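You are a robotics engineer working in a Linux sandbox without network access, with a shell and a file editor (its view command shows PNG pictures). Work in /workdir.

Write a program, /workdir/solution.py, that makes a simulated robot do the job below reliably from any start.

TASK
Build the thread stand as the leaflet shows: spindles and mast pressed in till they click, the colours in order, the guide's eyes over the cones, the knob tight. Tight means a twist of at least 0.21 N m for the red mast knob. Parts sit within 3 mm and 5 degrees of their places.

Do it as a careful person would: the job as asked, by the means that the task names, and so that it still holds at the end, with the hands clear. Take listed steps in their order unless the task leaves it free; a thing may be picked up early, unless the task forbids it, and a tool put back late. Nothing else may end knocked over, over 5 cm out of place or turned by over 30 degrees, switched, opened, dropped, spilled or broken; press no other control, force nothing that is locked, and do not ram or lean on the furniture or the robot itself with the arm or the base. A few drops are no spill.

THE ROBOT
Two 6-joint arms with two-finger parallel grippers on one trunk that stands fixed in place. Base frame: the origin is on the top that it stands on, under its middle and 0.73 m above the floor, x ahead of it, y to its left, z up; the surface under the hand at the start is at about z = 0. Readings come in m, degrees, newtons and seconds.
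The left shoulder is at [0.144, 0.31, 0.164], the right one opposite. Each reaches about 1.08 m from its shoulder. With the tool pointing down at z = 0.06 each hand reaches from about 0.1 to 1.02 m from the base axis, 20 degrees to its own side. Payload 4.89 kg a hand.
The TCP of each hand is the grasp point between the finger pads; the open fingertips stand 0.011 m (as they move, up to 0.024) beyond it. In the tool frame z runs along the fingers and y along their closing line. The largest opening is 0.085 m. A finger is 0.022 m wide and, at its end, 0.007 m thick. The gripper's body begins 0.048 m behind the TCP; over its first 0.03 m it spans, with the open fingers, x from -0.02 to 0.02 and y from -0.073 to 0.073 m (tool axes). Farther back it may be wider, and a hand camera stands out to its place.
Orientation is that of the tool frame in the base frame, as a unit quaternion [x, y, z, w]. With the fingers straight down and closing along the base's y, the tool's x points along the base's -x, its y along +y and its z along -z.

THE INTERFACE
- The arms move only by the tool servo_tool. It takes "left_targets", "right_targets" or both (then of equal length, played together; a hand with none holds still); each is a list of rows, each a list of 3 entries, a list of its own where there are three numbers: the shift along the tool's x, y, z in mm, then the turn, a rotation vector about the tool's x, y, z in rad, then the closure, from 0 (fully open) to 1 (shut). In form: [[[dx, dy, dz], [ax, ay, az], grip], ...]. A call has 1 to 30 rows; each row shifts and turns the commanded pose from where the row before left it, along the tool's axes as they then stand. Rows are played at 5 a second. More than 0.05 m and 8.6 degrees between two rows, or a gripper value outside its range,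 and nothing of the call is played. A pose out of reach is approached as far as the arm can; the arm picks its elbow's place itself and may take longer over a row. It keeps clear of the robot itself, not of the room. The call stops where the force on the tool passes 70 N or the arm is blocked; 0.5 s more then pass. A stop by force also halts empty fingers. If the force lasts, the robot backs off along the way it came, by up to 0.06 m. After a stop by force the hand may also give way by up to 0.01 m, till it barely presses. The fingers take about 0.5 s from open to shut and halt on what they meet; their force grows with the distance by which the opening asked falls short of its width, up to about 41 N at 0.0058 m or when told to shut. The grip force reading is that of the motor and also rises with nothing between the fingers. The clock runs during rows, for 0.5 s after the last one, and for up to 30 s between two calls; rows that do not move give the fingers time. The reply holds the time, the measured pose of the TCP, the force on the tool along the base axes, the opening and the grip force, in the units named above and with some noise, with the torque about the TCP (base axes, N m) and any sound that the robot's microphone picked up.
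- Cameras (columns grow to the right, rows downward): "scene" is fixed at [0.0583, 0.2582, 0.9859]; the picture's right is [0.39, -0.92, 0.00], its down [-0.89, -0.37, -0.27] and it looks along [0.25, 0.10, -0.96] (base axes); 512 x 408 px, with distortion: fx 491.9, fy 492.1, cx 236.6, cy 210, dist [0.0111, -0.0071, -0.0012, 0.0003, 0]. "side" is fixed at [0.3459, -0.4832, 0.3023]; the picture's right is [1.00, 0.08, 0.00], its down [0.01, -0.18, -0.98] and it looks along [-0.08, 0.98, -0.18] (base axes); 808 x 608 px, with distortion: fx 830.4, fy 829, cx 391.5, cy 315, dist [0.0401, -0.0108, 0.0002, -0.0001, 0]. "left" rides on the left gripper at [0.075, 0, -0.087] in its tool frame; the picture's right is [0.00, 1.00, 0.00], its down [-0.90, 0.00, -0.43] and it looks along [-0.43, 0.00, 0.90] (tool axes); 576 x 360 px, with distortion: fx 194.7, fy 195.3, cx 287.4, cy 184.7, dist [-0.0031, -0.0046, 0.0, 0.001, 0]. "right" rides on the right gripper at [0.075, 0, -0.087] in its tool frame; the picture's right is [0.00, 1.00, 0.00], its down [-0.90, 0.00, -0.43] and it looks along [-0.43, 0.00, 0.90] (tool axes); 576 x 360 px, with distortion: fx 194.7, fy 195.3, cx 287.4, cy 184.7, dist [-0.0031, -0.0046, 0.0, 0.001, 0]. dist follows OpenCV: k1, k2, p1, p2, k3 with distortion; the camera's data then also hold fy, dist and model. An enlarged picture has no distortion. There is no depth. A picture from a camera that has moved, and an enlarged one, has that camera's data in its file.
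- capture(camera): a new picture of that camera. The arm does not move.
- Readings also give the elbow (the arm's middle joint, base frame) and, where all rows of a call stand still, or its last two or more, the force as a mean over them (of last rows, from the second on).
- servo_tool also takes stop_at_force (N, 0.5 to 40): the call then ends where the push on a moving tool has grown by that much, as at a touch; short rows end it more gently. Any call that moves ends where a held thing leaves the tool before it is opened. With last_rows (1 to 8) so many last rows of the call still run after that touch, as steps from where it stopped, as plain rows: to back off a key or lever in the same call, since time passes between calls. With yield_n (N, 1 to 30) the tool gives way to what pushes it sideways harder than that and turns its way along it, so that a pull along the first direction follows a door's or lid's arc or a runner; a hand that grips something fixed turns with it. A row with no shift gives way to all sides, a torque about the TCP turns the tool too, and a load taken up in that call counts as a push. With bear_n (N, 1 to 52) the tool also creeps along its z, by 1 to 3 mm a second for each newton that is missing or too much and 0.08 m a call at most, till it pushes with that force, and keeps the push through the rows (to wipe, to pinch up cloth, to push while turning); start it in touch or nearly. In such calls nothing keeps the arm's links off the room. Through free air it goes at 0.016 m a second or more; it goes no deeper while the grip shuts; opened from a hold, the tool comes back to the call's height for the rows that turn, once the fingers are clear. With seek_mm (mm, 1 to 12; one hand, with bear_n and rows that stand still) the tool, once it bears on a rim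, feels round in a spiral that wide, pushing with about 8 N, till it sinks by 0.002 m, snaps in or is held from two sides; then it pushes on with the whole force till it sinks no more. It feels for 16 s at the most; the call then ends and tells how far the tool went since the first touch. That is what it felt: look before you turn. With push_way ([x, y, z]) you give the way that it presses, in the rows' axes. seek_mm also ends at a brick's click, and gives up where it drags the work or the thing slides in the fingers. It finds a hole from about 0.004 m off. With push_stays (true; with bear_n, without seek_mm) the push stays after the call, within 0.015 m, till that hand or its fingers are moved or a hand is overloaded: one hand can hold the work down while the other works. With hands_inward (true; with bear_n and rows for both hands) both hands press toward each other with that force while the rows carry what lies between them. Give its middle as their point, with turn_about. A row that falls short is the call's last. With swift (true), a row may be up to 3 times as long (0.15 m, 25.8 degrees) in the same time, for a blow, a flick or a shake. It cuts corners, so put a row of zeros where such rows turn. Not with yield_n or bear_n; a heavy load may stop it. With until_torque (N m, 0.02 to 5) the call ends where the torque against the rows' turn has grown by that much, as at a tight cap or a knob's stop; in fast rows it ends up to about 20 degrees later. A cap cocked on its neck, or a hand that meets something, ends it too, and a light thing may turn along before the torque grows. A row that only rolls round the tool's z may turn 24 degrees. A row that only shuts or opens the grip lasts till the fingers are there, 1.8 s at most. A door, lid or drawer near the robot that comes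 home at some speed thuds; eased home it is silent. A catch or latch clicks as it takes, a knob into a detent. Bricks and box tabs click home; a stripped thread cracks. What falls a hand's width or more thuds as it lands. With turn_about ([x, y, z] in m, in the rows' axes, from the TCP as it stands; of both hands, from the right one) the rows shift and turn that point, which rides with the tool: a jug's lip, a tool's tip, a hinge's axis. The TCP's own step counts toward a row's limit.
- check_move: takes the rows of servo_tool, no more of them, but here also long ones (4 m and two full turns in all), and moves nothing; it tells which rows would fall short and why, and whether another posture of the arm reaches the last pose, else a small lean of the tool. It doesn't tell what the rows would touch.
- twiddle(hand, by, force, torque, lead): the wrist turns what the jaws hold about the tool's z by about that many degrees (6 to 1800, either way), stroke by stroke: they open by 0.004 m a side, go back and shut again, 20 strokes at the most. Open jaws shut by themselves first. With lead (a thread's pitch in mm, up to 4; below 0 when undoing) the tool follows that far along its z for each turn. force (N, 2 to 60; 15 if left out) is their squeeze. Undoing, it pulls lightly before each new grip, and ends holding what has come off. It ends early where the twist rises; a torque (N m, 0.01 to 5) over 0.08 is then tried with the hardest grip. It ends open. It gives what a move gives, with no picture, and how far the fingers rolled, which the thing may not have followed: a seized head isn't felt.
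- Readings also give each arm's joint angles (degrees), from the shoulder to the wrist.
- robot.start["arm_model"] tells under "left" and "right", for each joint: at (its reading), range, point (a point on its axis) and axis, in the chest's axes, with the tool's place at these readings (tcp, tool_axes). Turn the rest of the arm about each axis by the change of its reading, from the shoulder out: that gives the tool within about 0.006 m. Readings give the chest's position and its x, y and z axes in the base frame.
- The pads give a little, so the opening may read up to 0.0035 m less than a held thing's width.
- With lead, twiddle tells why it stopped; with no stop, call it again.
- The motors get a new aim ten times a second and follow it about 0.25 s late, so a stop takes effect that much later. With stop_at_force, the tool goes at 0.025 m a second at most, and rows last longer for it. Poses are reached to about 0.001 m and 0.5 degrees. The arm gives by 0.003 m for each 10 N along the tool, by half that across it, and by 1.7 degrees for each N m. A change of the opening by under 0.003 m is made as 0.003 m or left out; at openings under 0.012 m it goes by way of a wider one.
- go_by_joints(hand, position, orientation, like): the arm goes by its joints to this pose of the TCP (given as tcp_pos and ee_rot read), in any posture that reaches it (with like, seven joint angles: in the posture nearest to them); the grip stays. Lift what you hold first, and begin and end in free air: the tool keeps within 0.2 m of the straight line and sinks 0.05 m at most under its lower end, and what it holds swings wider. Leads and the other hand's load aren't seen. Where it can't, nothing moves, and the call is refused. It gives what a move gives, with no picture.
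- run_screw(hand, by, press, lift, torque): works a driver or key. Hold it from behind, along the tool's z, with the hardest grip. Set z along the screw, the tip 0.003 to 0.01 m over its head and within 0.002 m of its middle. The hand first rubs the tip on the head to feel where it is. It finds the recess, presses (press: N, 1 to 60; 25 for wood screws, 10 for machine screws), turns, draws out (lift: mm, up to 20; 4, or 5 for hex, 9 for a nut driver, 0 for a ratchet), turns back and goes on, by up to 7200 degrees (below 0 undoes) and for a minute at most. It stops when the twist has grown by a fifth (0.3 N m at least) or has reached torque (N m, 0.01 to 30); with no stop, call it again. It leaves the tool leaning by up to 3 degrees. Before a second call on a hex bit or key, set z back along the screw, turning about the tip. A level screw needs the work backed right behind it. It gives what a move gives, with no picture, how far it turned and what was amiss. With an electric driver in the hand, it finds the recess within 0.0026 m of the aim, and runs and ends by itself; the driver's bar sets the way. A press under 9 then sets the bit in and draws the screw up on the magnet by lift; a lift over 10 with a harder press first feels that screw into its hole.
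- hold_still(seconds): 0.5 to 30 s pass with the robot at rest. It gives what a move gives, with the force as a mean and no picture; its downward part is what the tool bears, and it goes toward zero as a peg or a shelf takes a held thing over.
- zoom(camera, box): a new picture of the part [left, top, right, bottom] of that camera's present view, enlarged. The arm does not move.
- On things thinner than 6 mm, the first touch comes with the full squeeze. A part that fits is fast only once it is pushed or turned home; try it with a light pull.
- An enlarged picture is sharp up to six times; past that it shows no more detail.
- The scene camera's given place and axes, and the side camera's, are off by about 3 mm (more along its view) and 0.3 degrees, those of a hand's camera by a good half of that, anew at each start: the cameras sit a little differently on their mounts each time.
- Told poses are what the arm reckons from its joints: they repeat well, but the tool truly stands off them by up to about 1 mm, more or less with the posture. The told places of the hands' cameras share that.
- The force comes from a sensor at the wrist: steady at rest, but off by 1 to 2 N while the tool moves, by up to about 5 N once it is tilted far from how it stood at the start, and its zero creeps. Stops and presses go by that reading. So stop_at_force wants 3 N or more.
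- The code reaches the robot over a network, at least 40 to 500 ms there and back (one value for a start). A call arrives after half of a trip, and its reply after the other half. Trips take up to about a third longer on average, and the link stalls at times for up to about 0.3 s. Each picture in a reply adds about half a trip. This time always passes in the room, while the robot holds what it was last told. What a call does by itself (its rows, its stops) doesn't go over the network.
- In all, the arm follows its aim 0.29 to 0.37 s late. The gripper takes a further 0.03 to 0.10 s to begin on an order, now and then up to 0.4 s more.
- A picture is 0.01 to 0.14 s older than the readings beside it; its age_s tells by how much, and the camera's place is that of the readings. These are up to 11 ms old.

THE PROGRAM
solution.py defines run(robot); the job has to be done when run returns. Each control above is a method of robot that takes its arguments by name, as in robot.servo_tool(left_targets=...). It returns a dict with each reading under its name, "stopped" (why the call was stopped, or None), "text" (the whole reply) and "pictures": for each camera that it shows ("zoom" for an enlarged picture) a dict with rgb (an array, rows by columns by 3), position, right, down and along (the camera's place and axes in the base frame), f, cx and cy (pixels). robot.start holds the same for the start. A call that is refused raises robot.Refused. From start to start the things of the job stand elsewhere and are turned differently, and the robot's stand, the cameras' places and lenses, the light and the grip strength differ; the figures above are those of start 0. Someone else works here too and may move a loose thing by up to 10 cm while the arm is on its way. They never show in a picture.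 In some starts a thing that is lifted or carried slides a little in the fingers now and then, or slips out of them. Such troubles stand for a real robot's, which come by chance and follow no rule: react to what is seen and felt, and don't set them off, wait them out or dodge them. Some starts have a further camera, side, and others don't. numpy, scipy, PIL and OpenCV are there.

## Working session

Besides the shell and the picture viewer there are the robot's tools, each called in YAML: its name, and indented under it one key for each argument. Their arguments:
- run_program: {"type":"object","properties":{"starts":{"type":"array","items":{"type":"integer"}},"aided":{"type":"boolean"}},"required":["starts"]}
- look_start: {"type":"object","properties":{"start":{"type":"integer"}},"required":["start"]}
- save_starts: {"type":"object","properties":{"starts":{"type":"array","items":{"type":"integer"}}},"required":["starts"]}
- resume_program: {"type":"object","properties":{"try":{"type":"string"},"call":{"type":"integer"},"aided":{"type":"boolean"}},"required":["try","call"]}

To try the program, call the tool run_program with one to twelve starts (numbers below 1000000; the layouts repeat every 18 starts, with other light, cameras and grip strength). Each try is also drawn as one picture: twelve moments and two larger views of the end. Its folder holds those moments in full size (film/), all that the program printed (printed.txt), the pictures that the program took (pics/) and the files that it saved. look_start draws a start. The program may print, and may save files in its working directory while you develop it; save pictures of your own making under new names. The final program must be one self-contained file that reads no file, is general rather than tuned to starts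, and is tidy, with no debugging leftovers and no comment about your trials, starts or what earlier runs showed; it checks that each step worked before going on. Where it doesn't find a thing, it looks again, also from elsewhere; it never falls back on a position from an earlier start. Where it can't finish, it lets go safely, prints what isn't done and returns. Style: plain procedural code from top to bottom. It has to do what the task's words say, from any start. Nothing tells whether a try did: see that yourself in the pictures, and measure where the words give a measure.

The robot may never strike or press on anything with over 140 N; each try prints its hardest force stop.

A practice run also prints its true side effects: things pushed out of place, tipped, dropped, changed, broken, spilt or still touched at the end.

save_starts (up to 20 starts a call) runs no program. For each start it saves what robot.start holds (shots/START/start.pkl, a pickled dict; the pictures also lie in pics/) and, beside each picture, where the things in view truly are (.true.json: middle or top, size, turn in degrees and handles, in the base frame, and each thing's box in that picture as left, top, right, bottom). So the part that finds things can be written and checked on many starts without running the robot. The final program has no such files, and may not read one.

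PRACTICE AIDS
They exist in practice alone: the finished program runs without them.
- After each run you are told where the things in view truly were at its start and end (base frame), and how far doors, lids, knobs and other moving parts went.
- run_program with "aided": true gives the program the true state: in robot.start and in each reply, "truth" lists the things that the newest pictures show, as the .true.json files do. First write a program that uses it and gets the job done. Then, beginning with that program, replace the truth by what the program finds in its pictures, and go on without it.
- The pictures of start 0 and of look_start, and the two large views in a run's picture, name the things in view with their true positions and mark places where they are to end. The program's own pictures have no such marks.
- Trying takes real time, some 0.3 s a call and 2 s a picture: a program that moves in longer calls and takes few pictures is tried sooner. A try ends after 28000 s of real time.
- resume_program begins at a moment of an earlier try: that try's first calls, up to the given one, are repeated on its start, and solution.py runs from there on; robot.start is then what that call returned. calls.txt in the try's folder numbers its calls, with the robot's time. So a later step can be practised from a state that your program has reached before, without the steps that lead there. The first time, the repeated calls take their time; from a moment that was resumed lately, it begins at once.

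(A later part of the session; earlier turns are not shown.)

```bash
cd /workdir && cat src/60* src/65* src/66*
```

```text
# ---------------------------------------------------------------- looking

HAND_CAMERA = {}     # each hand camera's place in its tool frame, and its lens
BALL = unit(RANDOM.normal(size=(60, 3)))


def read_cameras(start):
    for name, picture in start["pictures"].items():
        view = make_view(name, picture)
        if name in HANDS:
            HAND_CAMERA[name] = dict(view, camera=inverse(tool_pose(name)) @ view["told"])
        else:
            ROOM["cameras"].append(view["told"][:3, 3])


def hand_view(hand, T):
    """What the hand's camera would be with the tool at T, without a picture."""
    return dict(HAND_CAMERA[hand], camera=T @ HAND_CAMERA[hand]["camera"] @ MOUNTS[hand], mask=None, hiders=[])


def gripper_solids(T, opening):
    half, tip = opening / 2 / MM, fingertip(opening) / MM
    pieces = [prism(rectangle(42, 60), -85, -47)]
    for s in (-1, 1):
        pieces += [at(prism(rectangle(24, 15), tip - 42, tip + 1), 0, s * (half + 7)),
                   at(prism(rectangle(40, 40), tip - 80, tip - 37), 0, s * (half + 18)),
                   at(prism(rectangle(30, 44), -100, tip - 68), 0, s * 50)]
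    return moved(join(*pieces), T)["solids"]


def mask_arms(view):
    """Marks what the arms hide in a view; a hand's own gripper hides only what lies behind it."""
    view["mask"] = np.zeros(view["image"].shape[:2], np.uint8)
    for hand in HANDS:
        centres, radii, link = body_balls(hand, joints(hand), STATE["reading"][hand + "_width"])
        pixels, depth = project(view, centres[0])
        if hand == view["name"]:
            view["hiders"] = gripper_solids(tool_pose(hand), STATE["reading"][hand + "_width"])
            depth[link >= 5] = 0
        for centre, radius, away in zip(centres[0], radii, depth):
            if away > radius + 0.01:
                rim = project(view, centre + radius * BALL)[0]
                cv2.fillConvexPoly(view["mask"], cv2.convexHull(np.clip(rim, -9999, 9999).astype(np.int32)), 1)
    return view


def take(camera, box=None):
    """A new view from a camera, or of a part of its picture, enlarged."""
    if box is None:
        picture = call("capture", camera=camera)["pictures"][camera]
    else:
        picture = call("zoom", camera=camera, box=[int(round(v)) for v in box])["pictures"]["zoom"]
    return mask_arms(make_view(camera, picture))


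def take_close(hand, points, border=0.012):
    """An enlarged view from a hand's camera that holds these points."""
    view = hand_view(hand, tool_pose(hand))
    pixels, depth = project(view, np.asarray(points))
    size = view["size"]
    low, high = np.clip(pixels.min(0), 0, size), np.clip(pixels.max(0), 0, size)
    extent = high - low + 2 * border * view["f"] / max(np.median(depth), 0.05)
    half = size / 2 * np.clip((extent / size).max(), 1 / 6, 1)
    middle = np.clip((low + high) / 2, half, size - half)
    return take(hand, [*(middle - half), *(middle + half)])


def viewpoints(hand, point, away):
    """Tool poses that give a hand's camera a clear view of a point, as (effort, eye, pose)."""
    scene, solids, found = setting(hand, alone=True), solids_around(), []
    for heading, tilt, more in product(range(0, 360, 30), (0, 20, 40), (0, 0.05, 0.1)):
        T = facing(point, heading * DEG, tilt * DEG) @ pose(-Z * (away + more))
        q = solve_joints(hand, T)
        if q is not None and clearance(scene, q)[0] > 0.02 and lowest_point(scene, q) > cruise():
            eye = hand_view(hand, T)["camera"][:3, 3]
            sight = np.linspace(point + 0.05 * unit(eye - point), eye, 12)
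            centres, radii, link = body_balls(hand, q, scene["opening"])
            blocked = (ball_gaps(sight[None], np.full(12, 0.01), centres[:, link < 5], radii[link < 5])[0] < 0
                       or hidden(sight[:1], eye, solids)[0])
            found.append((0.3 * np.abs(q - joints(hand)).sum() + tilt / 40 + 10 * more + 5 * blocked, eye, T))
    return found


def look_at(point, away, eyes, hands=HANDS):
    """Takes a hand's camera to a view of a point that differs from the earlier eyes; returns that hand, or None."""
    options = [(effort + 1.5 * (hand != STATE["busy"]) + 3 * (hand in STATE["held"]), hand, eye, T)
               for hand in hands for effort, eye, T in viewpoints(hand, point, away)
               if all(np.linalg.norm(eye - earlier) > 0.1 for earlier in eyes)]
    for _, hand, eye, T in sorted(options, key=lambda option: option[0])[:6]:
        with suppress(Trouble):
            make_way(hand, [T])
            travel(hand, T)
            eyes.append(eye)
            return hand
    return None


# ---------------------------------------------------------------- searching for shapes
# Views are laid onto level planes. Edges that truly lie in a plane fall on one another there, whatever the view.

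def blind_spots(view, solids=()):
    """Where in a view the robot or these solids hide the room."""
    columns, rows = np.meshgrid(*[np.arange(1.5, n, 4) for n in view["size"]])
    rays = np.stack([columns - view["middle"][0], rows - view["middle"][1], 0 * rows + view["f"]], -1) / view["f"]
    covered = hidden(apply(view["camera"], rays.reshape(-1, 3)), view["camera"][:3, 3], view["hiders"] + list(solids))
    covered = cv2.resize(covered.reshape(rows.shape).astype(np.uint8), tuple(view["size"].tolist()))
    return cv2.dilate(covered | view["mask"], np.ones((7, 7), np.uint8))


def make_chart(views, low=(-0.14, -0.65), high=(0.82, 0.85), cell=0.0025):
    size = [cv2.getOptimalDFTSize(int((b - a) / cell)) for a, b in zip(low, high)]
    spots = np.stack(np.meshgrid(*[a + cell * np.arange(n) for a, n in zip(low, size)], [0], indexing="ij"), -1)[:, :, 0]
    sources = []
    for view in views:
        blur = max(0.3, 0.35 * cell * view["f"] / view["camera"][2, 3])
        image = cv2.GaussianBlur(100 * np.log(view["image"].clip(0) + 15), (0, 0), blur)
        sources.append((view, image, 1 - blind_spots(view).astype(np.float32)))
    return dict(views=views, sources=sources, spots=spots.astype(np.float32), cell=cell, layers={})


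def edge_layer(chart, height):
    """The edges in one plane as complex numbers whose angle is twice that of the edge's normal."""
    total, weights = 0, 0.25
    for view, image, is_open in chart["sources"]:
        pixels, depth = project(view, chart["spots"] + Z * height)
        pixels = pixels.astype(np.float32)
        flat = cv2.remap(image, pixels, None, cv2.INTER_LINEAR, borderMode=cv2.BORDER_REPLICATE)
        slope = (cv2.Scharr(flat, -1, 0, 1) + 1j * cv2.Scharr(flat, -1, 1, 0)) / 32
        edges = (slope * slope).sum(2)
        edges /= np.maximum(np.abs(edges), 1.3 * cv2.GaussianBlur(np.abs(edges), (0, 0), 1.5)) + 25
        detail = (view["f"] * chart["cell"]) ** 2 * max(view["camera"][2, 3] - height, 0) / np.maximum(depth, 0.02) ** 3
        weight = cv2.remap(is_open, pixels, None, cv2.INTER_NEAREST) * (depth > 0.03) * np.minimum(detail, 1.5)
        total, weights = total + weight * edges, weights + weight
    return (total / weights).astype(np.complex64)


def search(chart, s, yaws=(0,), count=6):
    """The likeliest places of a shape that stands on the table, as (score, pose), best first."""
    points, tangents = edges_of(s, 50 * Z)
    apart = max(0.02, np.linalg.norm(points[:, :2], axis=1).max())
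    shares = np.mean([~hidden(points, turn(Z, a) @ (Z + 0.5 * X), s["solids"]) for a in np.arange(6) * np.pi / 3], 0)
    level = (np.abs(tangents[:, 2]) < 0.3) & (shares > 0.2)
    points, tangents, shares = points[level], tangents[level], shares[level] ** 2
    heights, size = np.round(points[:, 2] / 0.004).astype(int), chart["spots"].shape[:2]
    for height in set(heights) - set(chart["layers"]):
        layer = edge_layer(chart, height * 0.004)
        parts = np.dstack([layer.real, layer.imag])
        parts = cv2.GaussianBlur(parts, (0, 0), 0.6) - cv2.GaussianBlur(parts, (0, 0), 5)
        chart["layers"][height] = fft2(parts[..., 0] + 1j * parts[..., 1])
    best, best_yaw = np.full(size, -1.0), np.zeros(size)
    for yaw in yaws:
        R, spectrum = turn(Z, yaw * DEG), 0
        cells = np.round(points @ R.T / chart["cell"]).astype(int)[:, :2] % size
        values = -shares * (tangents @ R.T @ [1, 1j, 0]) ** 2 / shares.sum()
        for height in set(heights):
            stamp, here = np.zeros(size, np.complex64), heights == height
            np.add.at(stamp, tuple(cells[here].T), values[here])
            spectrum = spectrum + chart["layers"][height] * fft2(stamp).conj()
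        score = ifft2(spectrum).real
        best, best_yaw = np.maximum(best, score), np.where(score > best, yaw, best_yaw)
    found = []
    for _ in range(count):
        cell = np.unravel_index(best.argmax(), size)
        found.append((best[cell], pose(chart["spots"][cell], turn(Z, best_yaw[cell] * DEG))))
        best[np.linalg.norm(chart["spots"] - chart["spots"][cell], axis=2) < apart] = -1
    return found


# ---------------------------------------------------------------- searching for a part that has fallen
# Random poses are scored on the edges that no known thing explains, and the best are varied ever less. A pose is a
# row: x and y of the part's middle, the height that it rests on, the heading toward which it leans, and the lean.

def strange_edges(view, spot, blur):
    """A view's sharp edges, but for those of known things (two channels, at twice their angle), and what is in sight."""
    scale = view["f"] / np.linalg.norm(view["camera"][:3, 3] - spot)
    covered = blind_spots(view, solids_around("base", "rack"))
    known = covered.copy()
    for name in {"base", "rack"} & set(standing()):
        for place in project(view, visible_edges(view, placed_shape(name))[0])[0]:
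            cv2.circle(known, place.round().astype(int).tolist(), round(max(2.8 * MM * scale, 2)), 1, -1)
    slope = ((view["gx"] + 1j * view["gy"]) ** 2).sum(2)
    sharp = cv2.morphologyEx(np.sqrt(np.abs(slope)), cv2.MORPH_TOPHAT, np.ones((7, 7), np.uint8)) ** 2
    pixels, across = np.dstack(np.meshgrid(*map(np.arange, view["size"]))), np.exp(0.5j * np.angle(slope))
    beside = np.maximum(*[sample(np.abs(slope), pixels + side * np.dstack([across.real, across.imag])) for side in (-1, 1)])
    slope = across ** 2 * (np.abs(slope) >= beside) * (1 - known) * sharp / (sharp + 4 * view["grain"] ** 2)
    field = np.dstack([slope.real, slope.imag, 1 - covered]).astype(np.float32)
    field = cv2.GaussianBlur(field, (0, 0), max(blur * scale, 1.2))
    field[[0, -1]], field[:, [0, -1]] = 0, 0
    return field


def middle_of(s):
    return (s["points"].min(0) + s["points"].max(0)) / 2


def sketch(s):
    """A shape about its middle: hull corners, and edge points in random order as (point, direction, offset aside)."""
    sides = [[*(a + share * (b - a)), *unit(b - a), side * (ra + share * (rb - ra))] for a, ra, b, rb in s["tapers"]
             for share in np.arange(0, 1, 1.5 * MM / np.linalg.norm(b - a)) for side in (-1, 1)]
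    edges = RANDOM.permutation(np.vstack([np.c_[s["points"], s["tangents"], 0 * s["points"][:, 0]], *sides]))
    return s["points"][ConvexHull(s["points"]).vertices] - middle_of(s), edges - np.r_[middle_of(s), 0, 0, 0, 0]


def row_frames(rows, corners):
    R = Rotation.from_euler("ZY", rows[:, 3:]).as_matrix()
    return R, np.c_[rows[:, :2], rows[:, 2] - (R[:, 2] @ corners.T).min(1)]


def best_rows(rows, corners, edges, fields, flat):
    """The rows in the order of how well these edges fall on those of the fields; to stand or lie flat is likelier."""
    scores = []
    for some in np.array_split(rows, 1 + len(rows) // 10000):
        (R, middles), total, weight = row_frames(some, corners), 0, 0.7
        points, tangents = middles[:, None] + edges[:, :3] @ R.swapaxes(1, 2), edges[:, 3:6] @ R.swapaxes(1, 2)
        for view, field in fields:
            outline = points + edges[:, 6:] * unit(np.cross(R[:, :, 2], middles - view["camera"][:3, 3]))[:, None]
            pixels = project(view, outline)[0]
            seen, ways = sample(field, pixels), unit(project(view, outline + MM * tangents)[0] - pixels)
            total = total + (seen @ [1, 1j, 0] * (ways @ [1, -1j]) ** 2).real.mean(1)
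            weight = weight + seen[..., 2].mean(1)
        scores.append(total / weight * np.where(np.isin(some[:, 4], (0, flat)), 1.12, 1))
    return rows[np.argsort(np.concatenate(scores))]


def distinct(rows, count, apart):
    kept = rows[:1]
    for row in rows:
        if len(kept) < count and np.linalg.norm((kept - row) * [1, 1, 1, 0, 0.03], axis=1).min() > apart:
            kept = np.vstack([kept, row])
    return kept


def search_fallen(name, views, spot, reach):
    """The likeliest poses of a part that stands, lies or leans near a spot, on the table, the base or the rack."""
    (corners, edges), flat = sketch(shape_of(name)), GRIPS[kind_of(name)]["lying"][0] * DEG
    length, n, apart = np.ptp(corners[:, 2]), 100000 + int(3e6 * reach), 0.002 + reach / 20
    rows = RANDOM.uniform([*spot[:2] - reach, 0, 0, 0], [*spot[:2] + reach, 0, 2 * np.pi, 2], (n, 5))
    for support, top in ("base", 0.016), ("rack", 0.034):
        if support in standing():
            over = block_gaps(rows[:, :3] + Z * 0.008, placed_shape(support)["blocks"]) < 0.003
            rows[over & (RANDOM.random(n) < 0.7), 2] = top
    rows[:n // 5, 4], rows[n // 5:3 * n // 5, 4] = 0, flat
    coarse, fine = ([(view, strange_edges(view, spot, blur)) for view in views] for blur in (1.4 * MM, 0.4 * MM))
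    for count, keep in ((5, 60000), (20, 8000), (80, 8000)):
        rows = best_rows(rows, corners, edges[:count], coarse, flat)[:keep]
    for size, fields in zip((5, 4, 3, 3, 2, 2, 1, 1, 0.5), [coarse] * 3 + [fine] * 6):
        rows = np.repeat(distinct(rows, 50, apart), 100, 0)
        steps = RANDOM.normal(size=rows.shape) * RANDOM.random((len(rows), 1)) * [1, 1, 0, 2 / length, 2 / length]
        steps[:, :2] += RANDOM.normal(size=(len(rows), 1)) * 20 * length * row_frames(rows, corners)[0][:, :2, 2]
        steps[np.isin(rows[:, 4], (0, flat)) & (RANDOM.random(len(rows)) < 0.9), 4] = 0
        steps[rows[:, 4] == 0, 3] *= 20
        steps[::100] = 0
        rows = best_rows(rows + size * MM * steps, corners, edges[:160], fields, flat)
    frames = zip(*row_frames(distinct(rows, 25, apart), corners))
    return [pose(middle, R) @ pose(-middle_of(shape_of(name))) for R, middle in frames]


# ---------------------------------------------------------------- finding the things on the table

REDNESS = {"knob": (0.22, 1), "pink cone": (0.135, 0.7), "cream cone": (-0.07, 0.135), "teal cone": (-1, -0.07)}
YAWS = {"base": range(0, 360, 5), "rack": range(0, 180, 3), "guide": range(0, 360, 6), "leaflet": range(-104, -75, 2)}
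LEVEL = (8, 8, 0.01, 0.01, 0.01, 5)


def has_colour(name, T, views):
    low, high = REDNESS.get(name, (-1, 1))
    return low < redness(shape_of(name), T, views) < high


def slid_to_fit(name, T, views):
    """Slides a wide thing along its x till its ends lie on the strongest edges."""
    s = shape_of(name)
    ends = np.abs(s["tangents"][:, 0]) < 0.5
    ends = shape(s["points"][ends], s["tangents"][ends])

    def contrast(A):
        seen = [(view, *visible_edges(view, moved(ends, A))[:2]) for view in views]
        powers = [seek_edges(view, *edge_pixels(view, p, t)[:2], 2)[1] for view, p, t in seen if len(p)]
        return sum(np.minimum(power, 20).sum() for power in powers)

    places = sorted((T @ pose(X * x) for x in np.arange(-0.3, 0.3, 0.004)), key=contrast, reverse=True)
    return next((A for A in places[:12] if has_place(name, A, 0.012)), T)


def candidates(name, chart):
    """Places where the chart shows the thing standing, as (certainty, pose), best first."""
    kind, views, found = kind_of(name), chart["views"], []
    s, around = assembly(name) if kind == "base" else shape_of(name), solids_around(*family(name))
    for score, T in search(chart, s, YAWS.get(kind, (0,)), 4 if kind in YAWS else 8):
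        if score > 0.13 and kind == "leaflet":
            T = slid_to_fit(name, fit(s, T, views, (0.01, 8, 0.01, 0.01, 0.01, 2), (5, 3), axes=T[:3, :3]), views)
        if score > 0.13 and has_place(name, T):
            T = fit(s, T, views, LEVEL, (4, 2.5, 1.5), around)
            if has_colour(name, T, views) and has_place(name, T):
                found.append((score * agreement(s, T, views, around)[0], T))
    return sorted(found, key=lambda f: -f[0])


def fallen_candidates(name, views, spot, reach):
    """Poses near a spot in which the views show a fallen part, as (certainty, pose), best first."""
    s, around, found = shape_of(name), solids_around(), []
    for T in search_fallen(name, views, spot, reach):
        x, y, _ = apply(T, middle_of(s))
        if x > -0.04 and y < ROOM["wall"] - 0.025 and has_place(name, T, -0.003):
            T = fit(s, T, views, (1, 1, 0.3, 0.3, 0.3, 2), (0.8, 0.6), around, pivot=middle_of(s))
            share, sights = agreement(s, T, views, around)
            if has_colour(name, T, views):
                propped = min(lean_of(T), abs(lean_of(T) - GRIPS[kind_of(name)]["lying"][0] * DEG)) > DEG
                found.append((share * min(sights / 2.5, 1) - 0.06 * propped, T))
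    return sorted(found, key=lambda f: -f[0])


def find_wall(views):
    """The wall's foot is the strongest long line on the robot's left."""
    chart = make_chart(views, (0, 0.44), (0.6, 0.95))
    lines = -edge_layer(chart, 0).real.mean(0)
    ROOM["wall"] = float(chart["spots"][0, (lines - cv2.GaussianBlur(lines[None], (0, 0), 6)[0]).argmax(), 1])


def find_things(views, least):
    """Notes afresh each thing that the views show with at least this certainty."""
    THINGS.clear()
    chart = make_chart(views)
    for name in ON_TABLE:
        found = candidates(name, chart)
        log("find", name, [(round(c, 2), show(T)) for c, T in found[:2]])  #D
        if found and found[0][0] > (0.06 if name in BYSTANDERS else least):
            note(name, found[0][1])


def fill_rack(views):
    """Tells at which end of the rack the mast stands; the spindles stand in the other holes."""
    upper = join(bar(14, 14, 110, 200, 4), bar(10, 10, 200, 216))

    def mast_shows(T):
        first = T @ rack_seats("mast")[0]["T"]
        return agreement(upper, fit(upper, first, views, (2, 2, 0.01, 0.01, 0.01, 0.01), (3, 2)), views)[0]

    note("rack", max((THINGS["rack"]["T"] @ spin(yaw) for yaw in (0, 180)), key=mast_shows))
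    for name, seat in zip((*SPINDLES, "mast"), rack_seats("spindle") + rack_seats("mast")):
        note(name, seat_pose(seat), "rack")
```

```bash
cd /workdir && cat src/67* src/70*
```

```text
# ---------------------------------------------------------------- keeping track of the things

STANDING, STEADY = (4, 4, 0.5, 0.1, 0.1, 3), (2.5, 2.5, 0.5, 0.1, 0.1, 0.5)


def best_fit(name, starts, view, spread, **options):
    """The best fit of a thing, with what sits on it, from several first guesses: agreement, share in sight, pose."""
    s, around = assembly(name), solids_around(*family(name))
    lobes = (0, 15, -15) if name == "knob" else (0,)
    fits = [fit(s, T @ spin(yaw), [view], spread, others=around, **options) for T in starts for yaw in lobes]
    share, sights, T = max(((*agreement(s, T, [view], around), T) for T in fits), key=lambda f: f[0] * f[1] ** 0.2)
    faint = kind_of(name) == "spindle" and lies(T)      # it mirrors what it lies on
    return share * (1.4 if faint else 1), sights, T


def sighting(hand, name, T, spread):
    """Fits a thing that should be near T to an enlarged picture: agreement, share in sight, pose."""
    view = take_close(hand, corners_of(moved(assembly(name), T)))
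    share, sights, found = best_fit(name, [T], view, spread)
    snap("locate", name, view, T, found, share, sights)  #D
    return share, sights, found


def locate(hand, name, T, spread=STANDING, least=0.5):
    """The pose of a thing that should be near T; None if a close look does not show it there."""
    share, sights, found = sighting(hand, name, T, spread)
    return found if share > least and sights > 0.15 else None


def confirm(hand, name):
    """Makes sure of a thing's pose, as far as it is in sight, before the hand works on it."""
    T = levelled(THINGS[name]["T"]) if name in ("base", "rack") else THINGS[name]["T"]
    share, sights, found = sighting(hand, name, T, STEADY if name == "base" else STANDING)
    if sights > 0.25 and share < 0.5:
        lose(name)
        raise Trouble(f"the {name} is not where it was")
    if sights > 0.25 or (sights > 0.1 and share > 0.75):
        note(name, found, THINGS[name]["on"])


def look_around(hand):
    """Makes sure that the loose things near a hand are still where they were."""
    view = take(hand)
    for name in standing():
        T = THINGS[name]["T"]
        near = np.linalg.norm((T - tool_pose(hand))[:2, 3]) < 0.2
        if near and THINGS[name]["on"] is None and kind_of(name) != "leaflet":
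            share, sights, found = best_fit(name, [T], view, STANDING, reaches=(3, 2, 1.2))
            log("  around", name, f"{share:.2f} {sights:.2f} {distance(T, found) / MM:.1f}")  #D
            if sights > 0.4 and (share < 0.55 or distance(T, found) > 2.5 * MM):
                confirm(hand, name)


def table_spots(near):
    """Points all over the table's working part, nearest first."""
    spots = [np.array([x, y, 0]) for x in (0.18, 0.42) for y in np.arange(ROOM["wall"] - 0.13, -0.3, -0.24)]
    return sorted(spots, key=lambda spot: np.linalg.norm(spot - near))


def near_sight(view, T):
    return in_sight(view, T[None, :3, 3])[0] and distance(T, view["camera"]) < 0.5


def find_seated(name, view, seats):
    """Notes a thing if it is in one of the seats that this view holds."""
    for seat in seats:
        aslant = np.linalg.norm((view["camera"] - seat_pose(seat))[:2, 3]) > 0.04      # from above, a hole looks like a rod
        if THINGS[name]["lost"] and not sitter(seat) and aslant and near_sight(view, seat_pose(seat)):
            confirm(view["name"], seat["on"])
            if locate(view["name"], name, seat_pose(seat), SEATED, 0.7) is not None:
                note(name, seat_pose(seat), seat["on"])


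def find_standing(name, views):
    """Notes a thing if it stands on the table near the last view; else returns a place farther off that may be it."""
    hints = []
    for certainty, T in candidates(name, make_chart(views + [take("scene")]))[:4]:
        T = spun_like(T, THINGS[name]["T"], 180) if name == "rack" else T
        log("  place", name, round(certainty, 2), show(T))  #D
        if near_sight(views[-1], T):
            found = locate(views[-1]["name"], name, T, least=0.7)
            if found is not None:
                note(name, found)
                return []
        elif certainty > 0.15:
            hints.append(T[:3, 3])
    return hints[:1]


def find_fallen(name, views, spot):
    """Notes a part if it has fallen near a spot: the likeliest places are looked at closely from three sides."""
    s, tried = shape_of(name), []
    for certainty, T in fallen_candidates(name, views, spot, 0.2):
        middle, close, eyes = apply(T, middle_of(s)), [], []
        if certainty < 0.45 or len(tried) > 2 or any(np.linalg.norm(middle - place) < 0.035 for place in tried):
            continue
        tried.append(middle)
        while len(close) < 3 and look_at(middle, 0.16 + middle[2], eyes):
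            close.append(take_close(STATE["busy"], apply(T, corners_of(s)), 0.04))
        found = fallen_candidates(name, close, middle, 0.035) if len(close) > 1 else []
        log_fallen(name, certainty, T, found, views, close, spot)  #D
        if found and found[0][0] > 0.54:
            return note(name, found[0][1])


def find_again(name, seats, rounds):
    """Looks for a thing in these seats and all around: from where the hand is, then at spot after spot."""
    last = THINGS[name]["T"][:3, 3] * [1, 1, 0]
    spots, visited = [last] + table_spots(last), []
    while spots and len(visited) < rounds and THINGS[name]["lost"]:
        spot, views, eyes, hints = spots.pop(0), [], [], []
        visited.append(spot)
        while THINGS[name]["lost"] and len(eyes) < 3 and (not views and spot is last or look_at(spot, 0.24, eyes)):
            views.append(take(STATE["busy"]))
            find_seated(name, views[-1], seats)
            if THINGS[name]["lost"] and kind_of(name) not in RODS:
                hints = find_standing(name, views[-3:])
        if THINGS[name]["lost"] and kind_of(name) in GRIPS and len(views) > 1:
            find_fallen(name, views, spot)
        spots = [hint for hint in hints if np.linalg.norm(visited - hint, axis=1).min() > 0.05] + spots


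def find_lost(seats):
    """Finds what is lost from view; seats tells for a part where it may have come to sit."""
    for name in [name for name, thing in THINGS.items() if thing["lost"] and thing["on"] is None]:
        needed = name not in BYSTANDERS and (name != "rack" or "mast" not in family("base"))
        find_again(name, seats.get(name, []) + rack_seats(name), 12 if needed else 1)
        if THINGS[name]["lost"] and needed:
            raise Trouble(f"the {name} is nowhere to be seen")
        if THINGS[name]["lost"]:
            del THINGS[name]


def survey(start):
    """Looks all around from where the hands start, finds how the cameras sit, and finds the things."""
    views = [mask_arms(make_view(name, start["pictures"][name])) for name in (*HANDS, "scene")]
    find_wall(views)
    for hand in HANDS:
        T = shifted(tool_pose(hand), Z * max(0.34 - tool_pose(hand)[2, 3], 0))
        slide(hand, T, 0.03)
        for roll in (115, -115, 0):
            with suppress(Trouble):
                travel(hand, T @ spin(roll))
                views.append(take(hand))
    find_things([view for view in views if view["name"] in HANDS], 0.12)
    marks = [name for name in THINGS if kind_of(name) != "leaflet"]
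    calibrate([shape_of(name) for name in marks], [THINGS[name]["T"] for name in marks], views, 1, (7, 5, 3.5, 2.5, 1.5))
    find_things(views, 0.17)
    find_wall(views)
    ROOM["back"] = max([THINGS[name]["T"][0, 3] + 0.205 for name in THINGS if "leaflet" in name], default=ROOM["back"])
    for name in ON_TABLE:
        if name not in THINGS and name not in BYSTANDERS:
            THINGS[name] = dict(T=pose((0.3, ROOM["wall"] - 0.35, 0)), on=None, lost=True)
    find_lost({})
    fill_rack([view for view in views if view["name"] in HANDS] + [take(STATE["busy"])])
    corners = np.vstack([corners_of(placed_shape(name)) for name in standing(BYSTANDERS)])
    ROOM["area"] = cv2.convexHull(corners[:, :2].astype(np.float32))


def calibrate_closely(hand):
    """Finds more exactly how a hand's camera sits, from three near views of the base."""
    eyes, views = [], []
    while len(views) < 3 and look_at(THINGS["base"]["T"][:3, 3], 0.18, eyes, [hand]):
        confirm(hand, "base")
        views.append(take_close(hand, corners_of(placed_shape("base"))))
        views[-1]["hiders"] += solids_around(*family("base"))
    if len(views) > 1:
        note("base", calibrate([assembly("base")], [THINGS["base"]["T"]], views, 0.5, (3, 2, 1.2, 0.8, 0.6))[0])
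    log("mount", hand, len(views), np.round(twist_between(np.eye(4), MOUNTS[hand]) / np.repeat([MM, DEG], 3), 2))  #D
    STATE["calibrated"].add(hand)


# ---------------------------------------------------------------- choosing grips
# Per kind, in mm: how low on it the fingertips reach, its width there and its top; then the turn (degrees) that
# leaves it the same. A grip is the tool's pose in the part's frame.

GRIPS = {
    "spindle": dict(floor=58, width=10, top=90, same=15, lying=(90, 5)),
    "holder": dict(floor=6.5, width=33, top=36, same=15, lying=(114, 20)),
    "cone": dict(floor=66, width=43, top=108, same=15, lying=(93.9, 22.7)),
    "mast": dict(floor=172, width=14, top=228, same=90, lying=(90, 7)),
    "guide": dict(floor=3, width=25, top=18, same=360, lying=(180, 9)),
    "knob": dict(floor=4, width=30, top=20, same=15, lying=(90, 15)),
}
TILTS = (0, 15, 30, -15, 45, -30, 60, -45)
LIFT, HOVER = 0.04, 0.035      # how far a part is lifted to be free, and how high it is brought over a seat's rim
REACH_DOWN = 0.005             # how much lower than planned the fingers may go on a part that lies


def lies(T):
    return lean_of(T) > 50 * DEG


def grip_of(name, yaw, tilt, lying=False):
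    """The grip that is turned about the part's axis and tilted off it, the camera's side rising."""
    g, sine, cosine = GRIPS[kind_of(name)], abs(np.sin(tilt * DEG)), np.cos(tilt * DEG)
    depth = 4 + 8 * sine
    if lying:      # the fingertips stay off what it lies on
        depth = min(depth, (g["width"] / 2 - 3.5 - 11 * abs(cosine)) / sine)
    point = Z * (g["floor"] + depth * cosine + 11 * sine) * MM
    return facing(point, yaw * DEG, tilt * DEG) @ pose(Z * (depth * MM - fingertip(g["width"] * MM)))


def open_for(name):
    return (GRIPS[kind_of(name)]["width"] + 18) * MM


def backed(name, T, more=0.0):
    """The tool's pose drawn back from a grip till the fingers are well clear of the part."""
    g = GRIPS[kind_of(name)]
    return T @ pose(-Z * ((g["top"] - g["floor"] + 22) * MM + more))


def room_along(scene, *poses):
    path = straight(scene["hand"], *poses, step=0.025)
    return -1.0 if path is None else clearance(scene, path).min()


def room_cost(room):
    return np.inf if room < 2.5 * MM else max(0.016 - room, 0) ** 2 / 0.008 ** 2


def grip_cost(scene, name, T, rise):
    """The cost of the tightness for open fingers that come to or leave T, and for closed ones up to rise above it."""
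    scene = dict(scene, opening=open_for(name), load=None)
    room = room_along(scene, backed(name, T), T) if T[2, 2] < 0 else 0
    if room > 0:
        room = min(room, room_along(dict(scene, opening=GRIPS[kind_of(name)]["width"] * MM), T, shifted(T, Z * rise)))
    return room_cost(room)


def ready_pose(hand, name, T):
    """Where the hand waits before it goes in to the grip at T: drawn back to cruising height if there is room."""
    scene, near = setting(hand, alone=True, opening=open_for(name)), backed(name, T)
    poses = [backed(name, T, more) for more in np.linspace(max(cruise() + 0.03 - near[2, 3], 0), 0, 4)]
    return next((A for A in poses if room_along(scene, A, near) > 0.008), near)


def roll_cost(hand, T, q):
    return np.abs(solve_joints(hand, T) - q)[3:].sum() / 20


def bad_luck(name, hand, T):
    """The cost of a grip for being like those that did not work on this part."""
    return sum(1 + 4 * (angle_between(T, tried) < 40 * DEG) for what, which, tried in STATE["mishaps"]
               if (what, which) == (name, hand) and distance(T, tried) < 0.04)


def yaws_for(name):
    return (90, 270) if name == "guide" else range(0, 360, GRIPS[kind_of(name)]["same"])


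def can_take(name):
    """Whether there is room for any grip on a part where it stands."""
    scenes = [setting(hand, [name], alone=True) for hand in HANDS]
    return any(grip_cost(scene, name, THINGS[name]["T"] @ grip_of(name, yaw, tilt), LIFT) < 2
               for tilt in TILTS for scene in scenes for yaw in yaws_for(name))


def stances(name, start, goal):
    """How a part may be held on its way between two poses, as (cost, tilt, how far below its usual grip)."""
    if lies(goal):
        lows = np.arange(0, GRIPS[kind_of(name)]["floor"] * (1 if kind_of(name) in RODS else 0.5), 25) * MM
        return [(abs(abs(tilt) - 90) / 30, tilt, low) for tilt in (90, -90, 65, 115, 45, 135) for low in lows]
    if lies(start):
        return [(abs(abs(tilt) - 50) / 30 + 0.3 * (tilt < 0), tilt, 0) for tilt in (45, 60, 30, 75, -45, -60)]
    return [(abs(tilt) / 30 + 0.3 * (tilt < 0), tilt, 0) for tilt in TILTS]


def ways_to_carry(name, start, seat):
    """Yields ways (hand, grip, goal) to take a part at start and to lower it into a seat, the best first."""
    same, ways = GRIPS[kind_of(name)]["same"], []
    tiers = [(toll + 0.7 * (hand != STATE["busy"]), hand, tilt, low)
             for hand in HANDS for toll, tilt, low in stances(name, start, seat_pose(seat))]
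    if name == "knob" and seat["on"]:      # it is screwed on about the tool's axis, which needs room all around
        tiers = [(toll + sum(min(grip_cost(setting(hand, [name], alone=True), name, seat_pose(seat) @ grip_of(name, yaw, 0), 0), 3)
                             for yaw in range(0, 360, 45)), hand, 0, 0) for toll, hand, tilt, _ in tiers if tilt == 0]
    for toll, hand, tilt, low in sorted(tiers):
        while ways and ways[0][0] < toll:
            yield ways.pop(0)[1:]
        scene, at_goal = setting(hand, [name], alone=True), {}
        for yaw in yaws_for(name):
            grip = shifted(grip_of(name, yaw, tilt, lies(start)), -Z * low)
            cost, options = toll + grip_cost(scene, name, start @ grip, LIFT) + bad_luck(name, hand, start @ grip), []
            for extra in range(0, 360, same) if cost < np.inf else ():
                goal, key = seat_pose(seat) @ spin(extra), (yaw + extra) % 360
                if key not in at_goal:
                    at_goal[key] = grip_cost(scene, name, goal @ grip, seat["depth"] + HOVER)
                if at_goal[key] < np.inf:
                    effort = (roll_cost(hand, start @ grip, joints(hand))
                              + roll_cost(hand, goal @ grip, solve_joints(hand, start @ grip)))
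                    options.append((cost + at_goal[key] + effort, hand, grip, goal))
            ways += sorted(options, key=lambda way: way[0])[:1]
        ways.sort(key=lambda way: way[0])
    yield from (way[1:] for way in ways)


def choose_way(name, seat):
    """The best hand and grip with which the whole trip to a seat can be made; None if there is none."""
    for hand, grip, goal in islice(ways_to_carry(name, THINGS[name]["T"], seat), 12):
        taking, giving = THINGS[name]["T"] @ grip, goal @ grip
        ready, lifted = ready_pose(hand, name, taking), shifted(taking, Z * LIFT)
        hover = shifted(giving, Z * (seat["depth"] + HOVER))
        make_way(hand, [ready, taking, hover, giving])
        laden = setting(hand, [name], opening=GRIPS[kind_of(name)]["width"] * MM, load=(kind_of(name), inverse(grip)))
        paths = [path_to(setting(hand, opening=open_for(name)), tool_pose(hand), ready),
                 straight(hand, ready, taking, lifted), path_to(laden, lifted, hover), straight(hand, hover, giving)]
        log("  way", name, hand, f"tilt {180 - lean_of(grip) / DEG:.0f}", [p is not None for p in paths])  #D
        if all(path is not None for path in paths) and in_reach(hand, paths):
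            return hand, grip
    return None


def lying_pose(name):
    """How a part lies on the table with its middle at the origin."""
    lean, height = GRIPS[kind_of(name)]["lying"]
    return pose(Z * height * MM, turn(Y, lean * DEG)) @ pose(-middle_of(shape_of(name)))


def free_seats(name):
    """Places where a part can be set down for a while: holes of the rack, or the roomiest spots among the parts."""
    s, now = shape_of(name), THINGS[name]["T"]
    rests = [spin(yaw) for yaw in (range(0, 360, 90) if name == "guide" else (0,)) if kind_of(name) not in RODS]
    if lies(now):
        rests = [spin(yaw) @ lying_pose(name) for yaw in range(0, 360, 30)]
    spots = [(x, y, 0) for x in np.arange(0.1, 0.55, 0.035) for y in np.arange(-0.1, ROOM["wall"] - 0.1, 0.035)
             if cv2.pointPolygonTest(ROOM["area"], (x, y), True) > 0.02]
    blocks, corners, seats = blocks_around(name) + SHAPES["robot"]["blocks"], corners_of(s), []
    for spot, rest in product(spots, rests):
        T = pose(spot, THINGS["base"]["T"][:3, :3]) @ rest
        room = block_gaps(apply(T, corners), blocks).min()
        if room > 0.02 and distance(T, now) > 0.02:
            cost = distance(T, THINGS["base"]["T"]) - 8 * min(room, 0.07)
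            seats.append((cost, dict(on=None, T=T, depth=0.0)))
    seats.sort(key=lambda option: option[0])
    return [seat for seat in rack_seats(name) if not sitter(seat)] + [seat for _, seat in seats]
```

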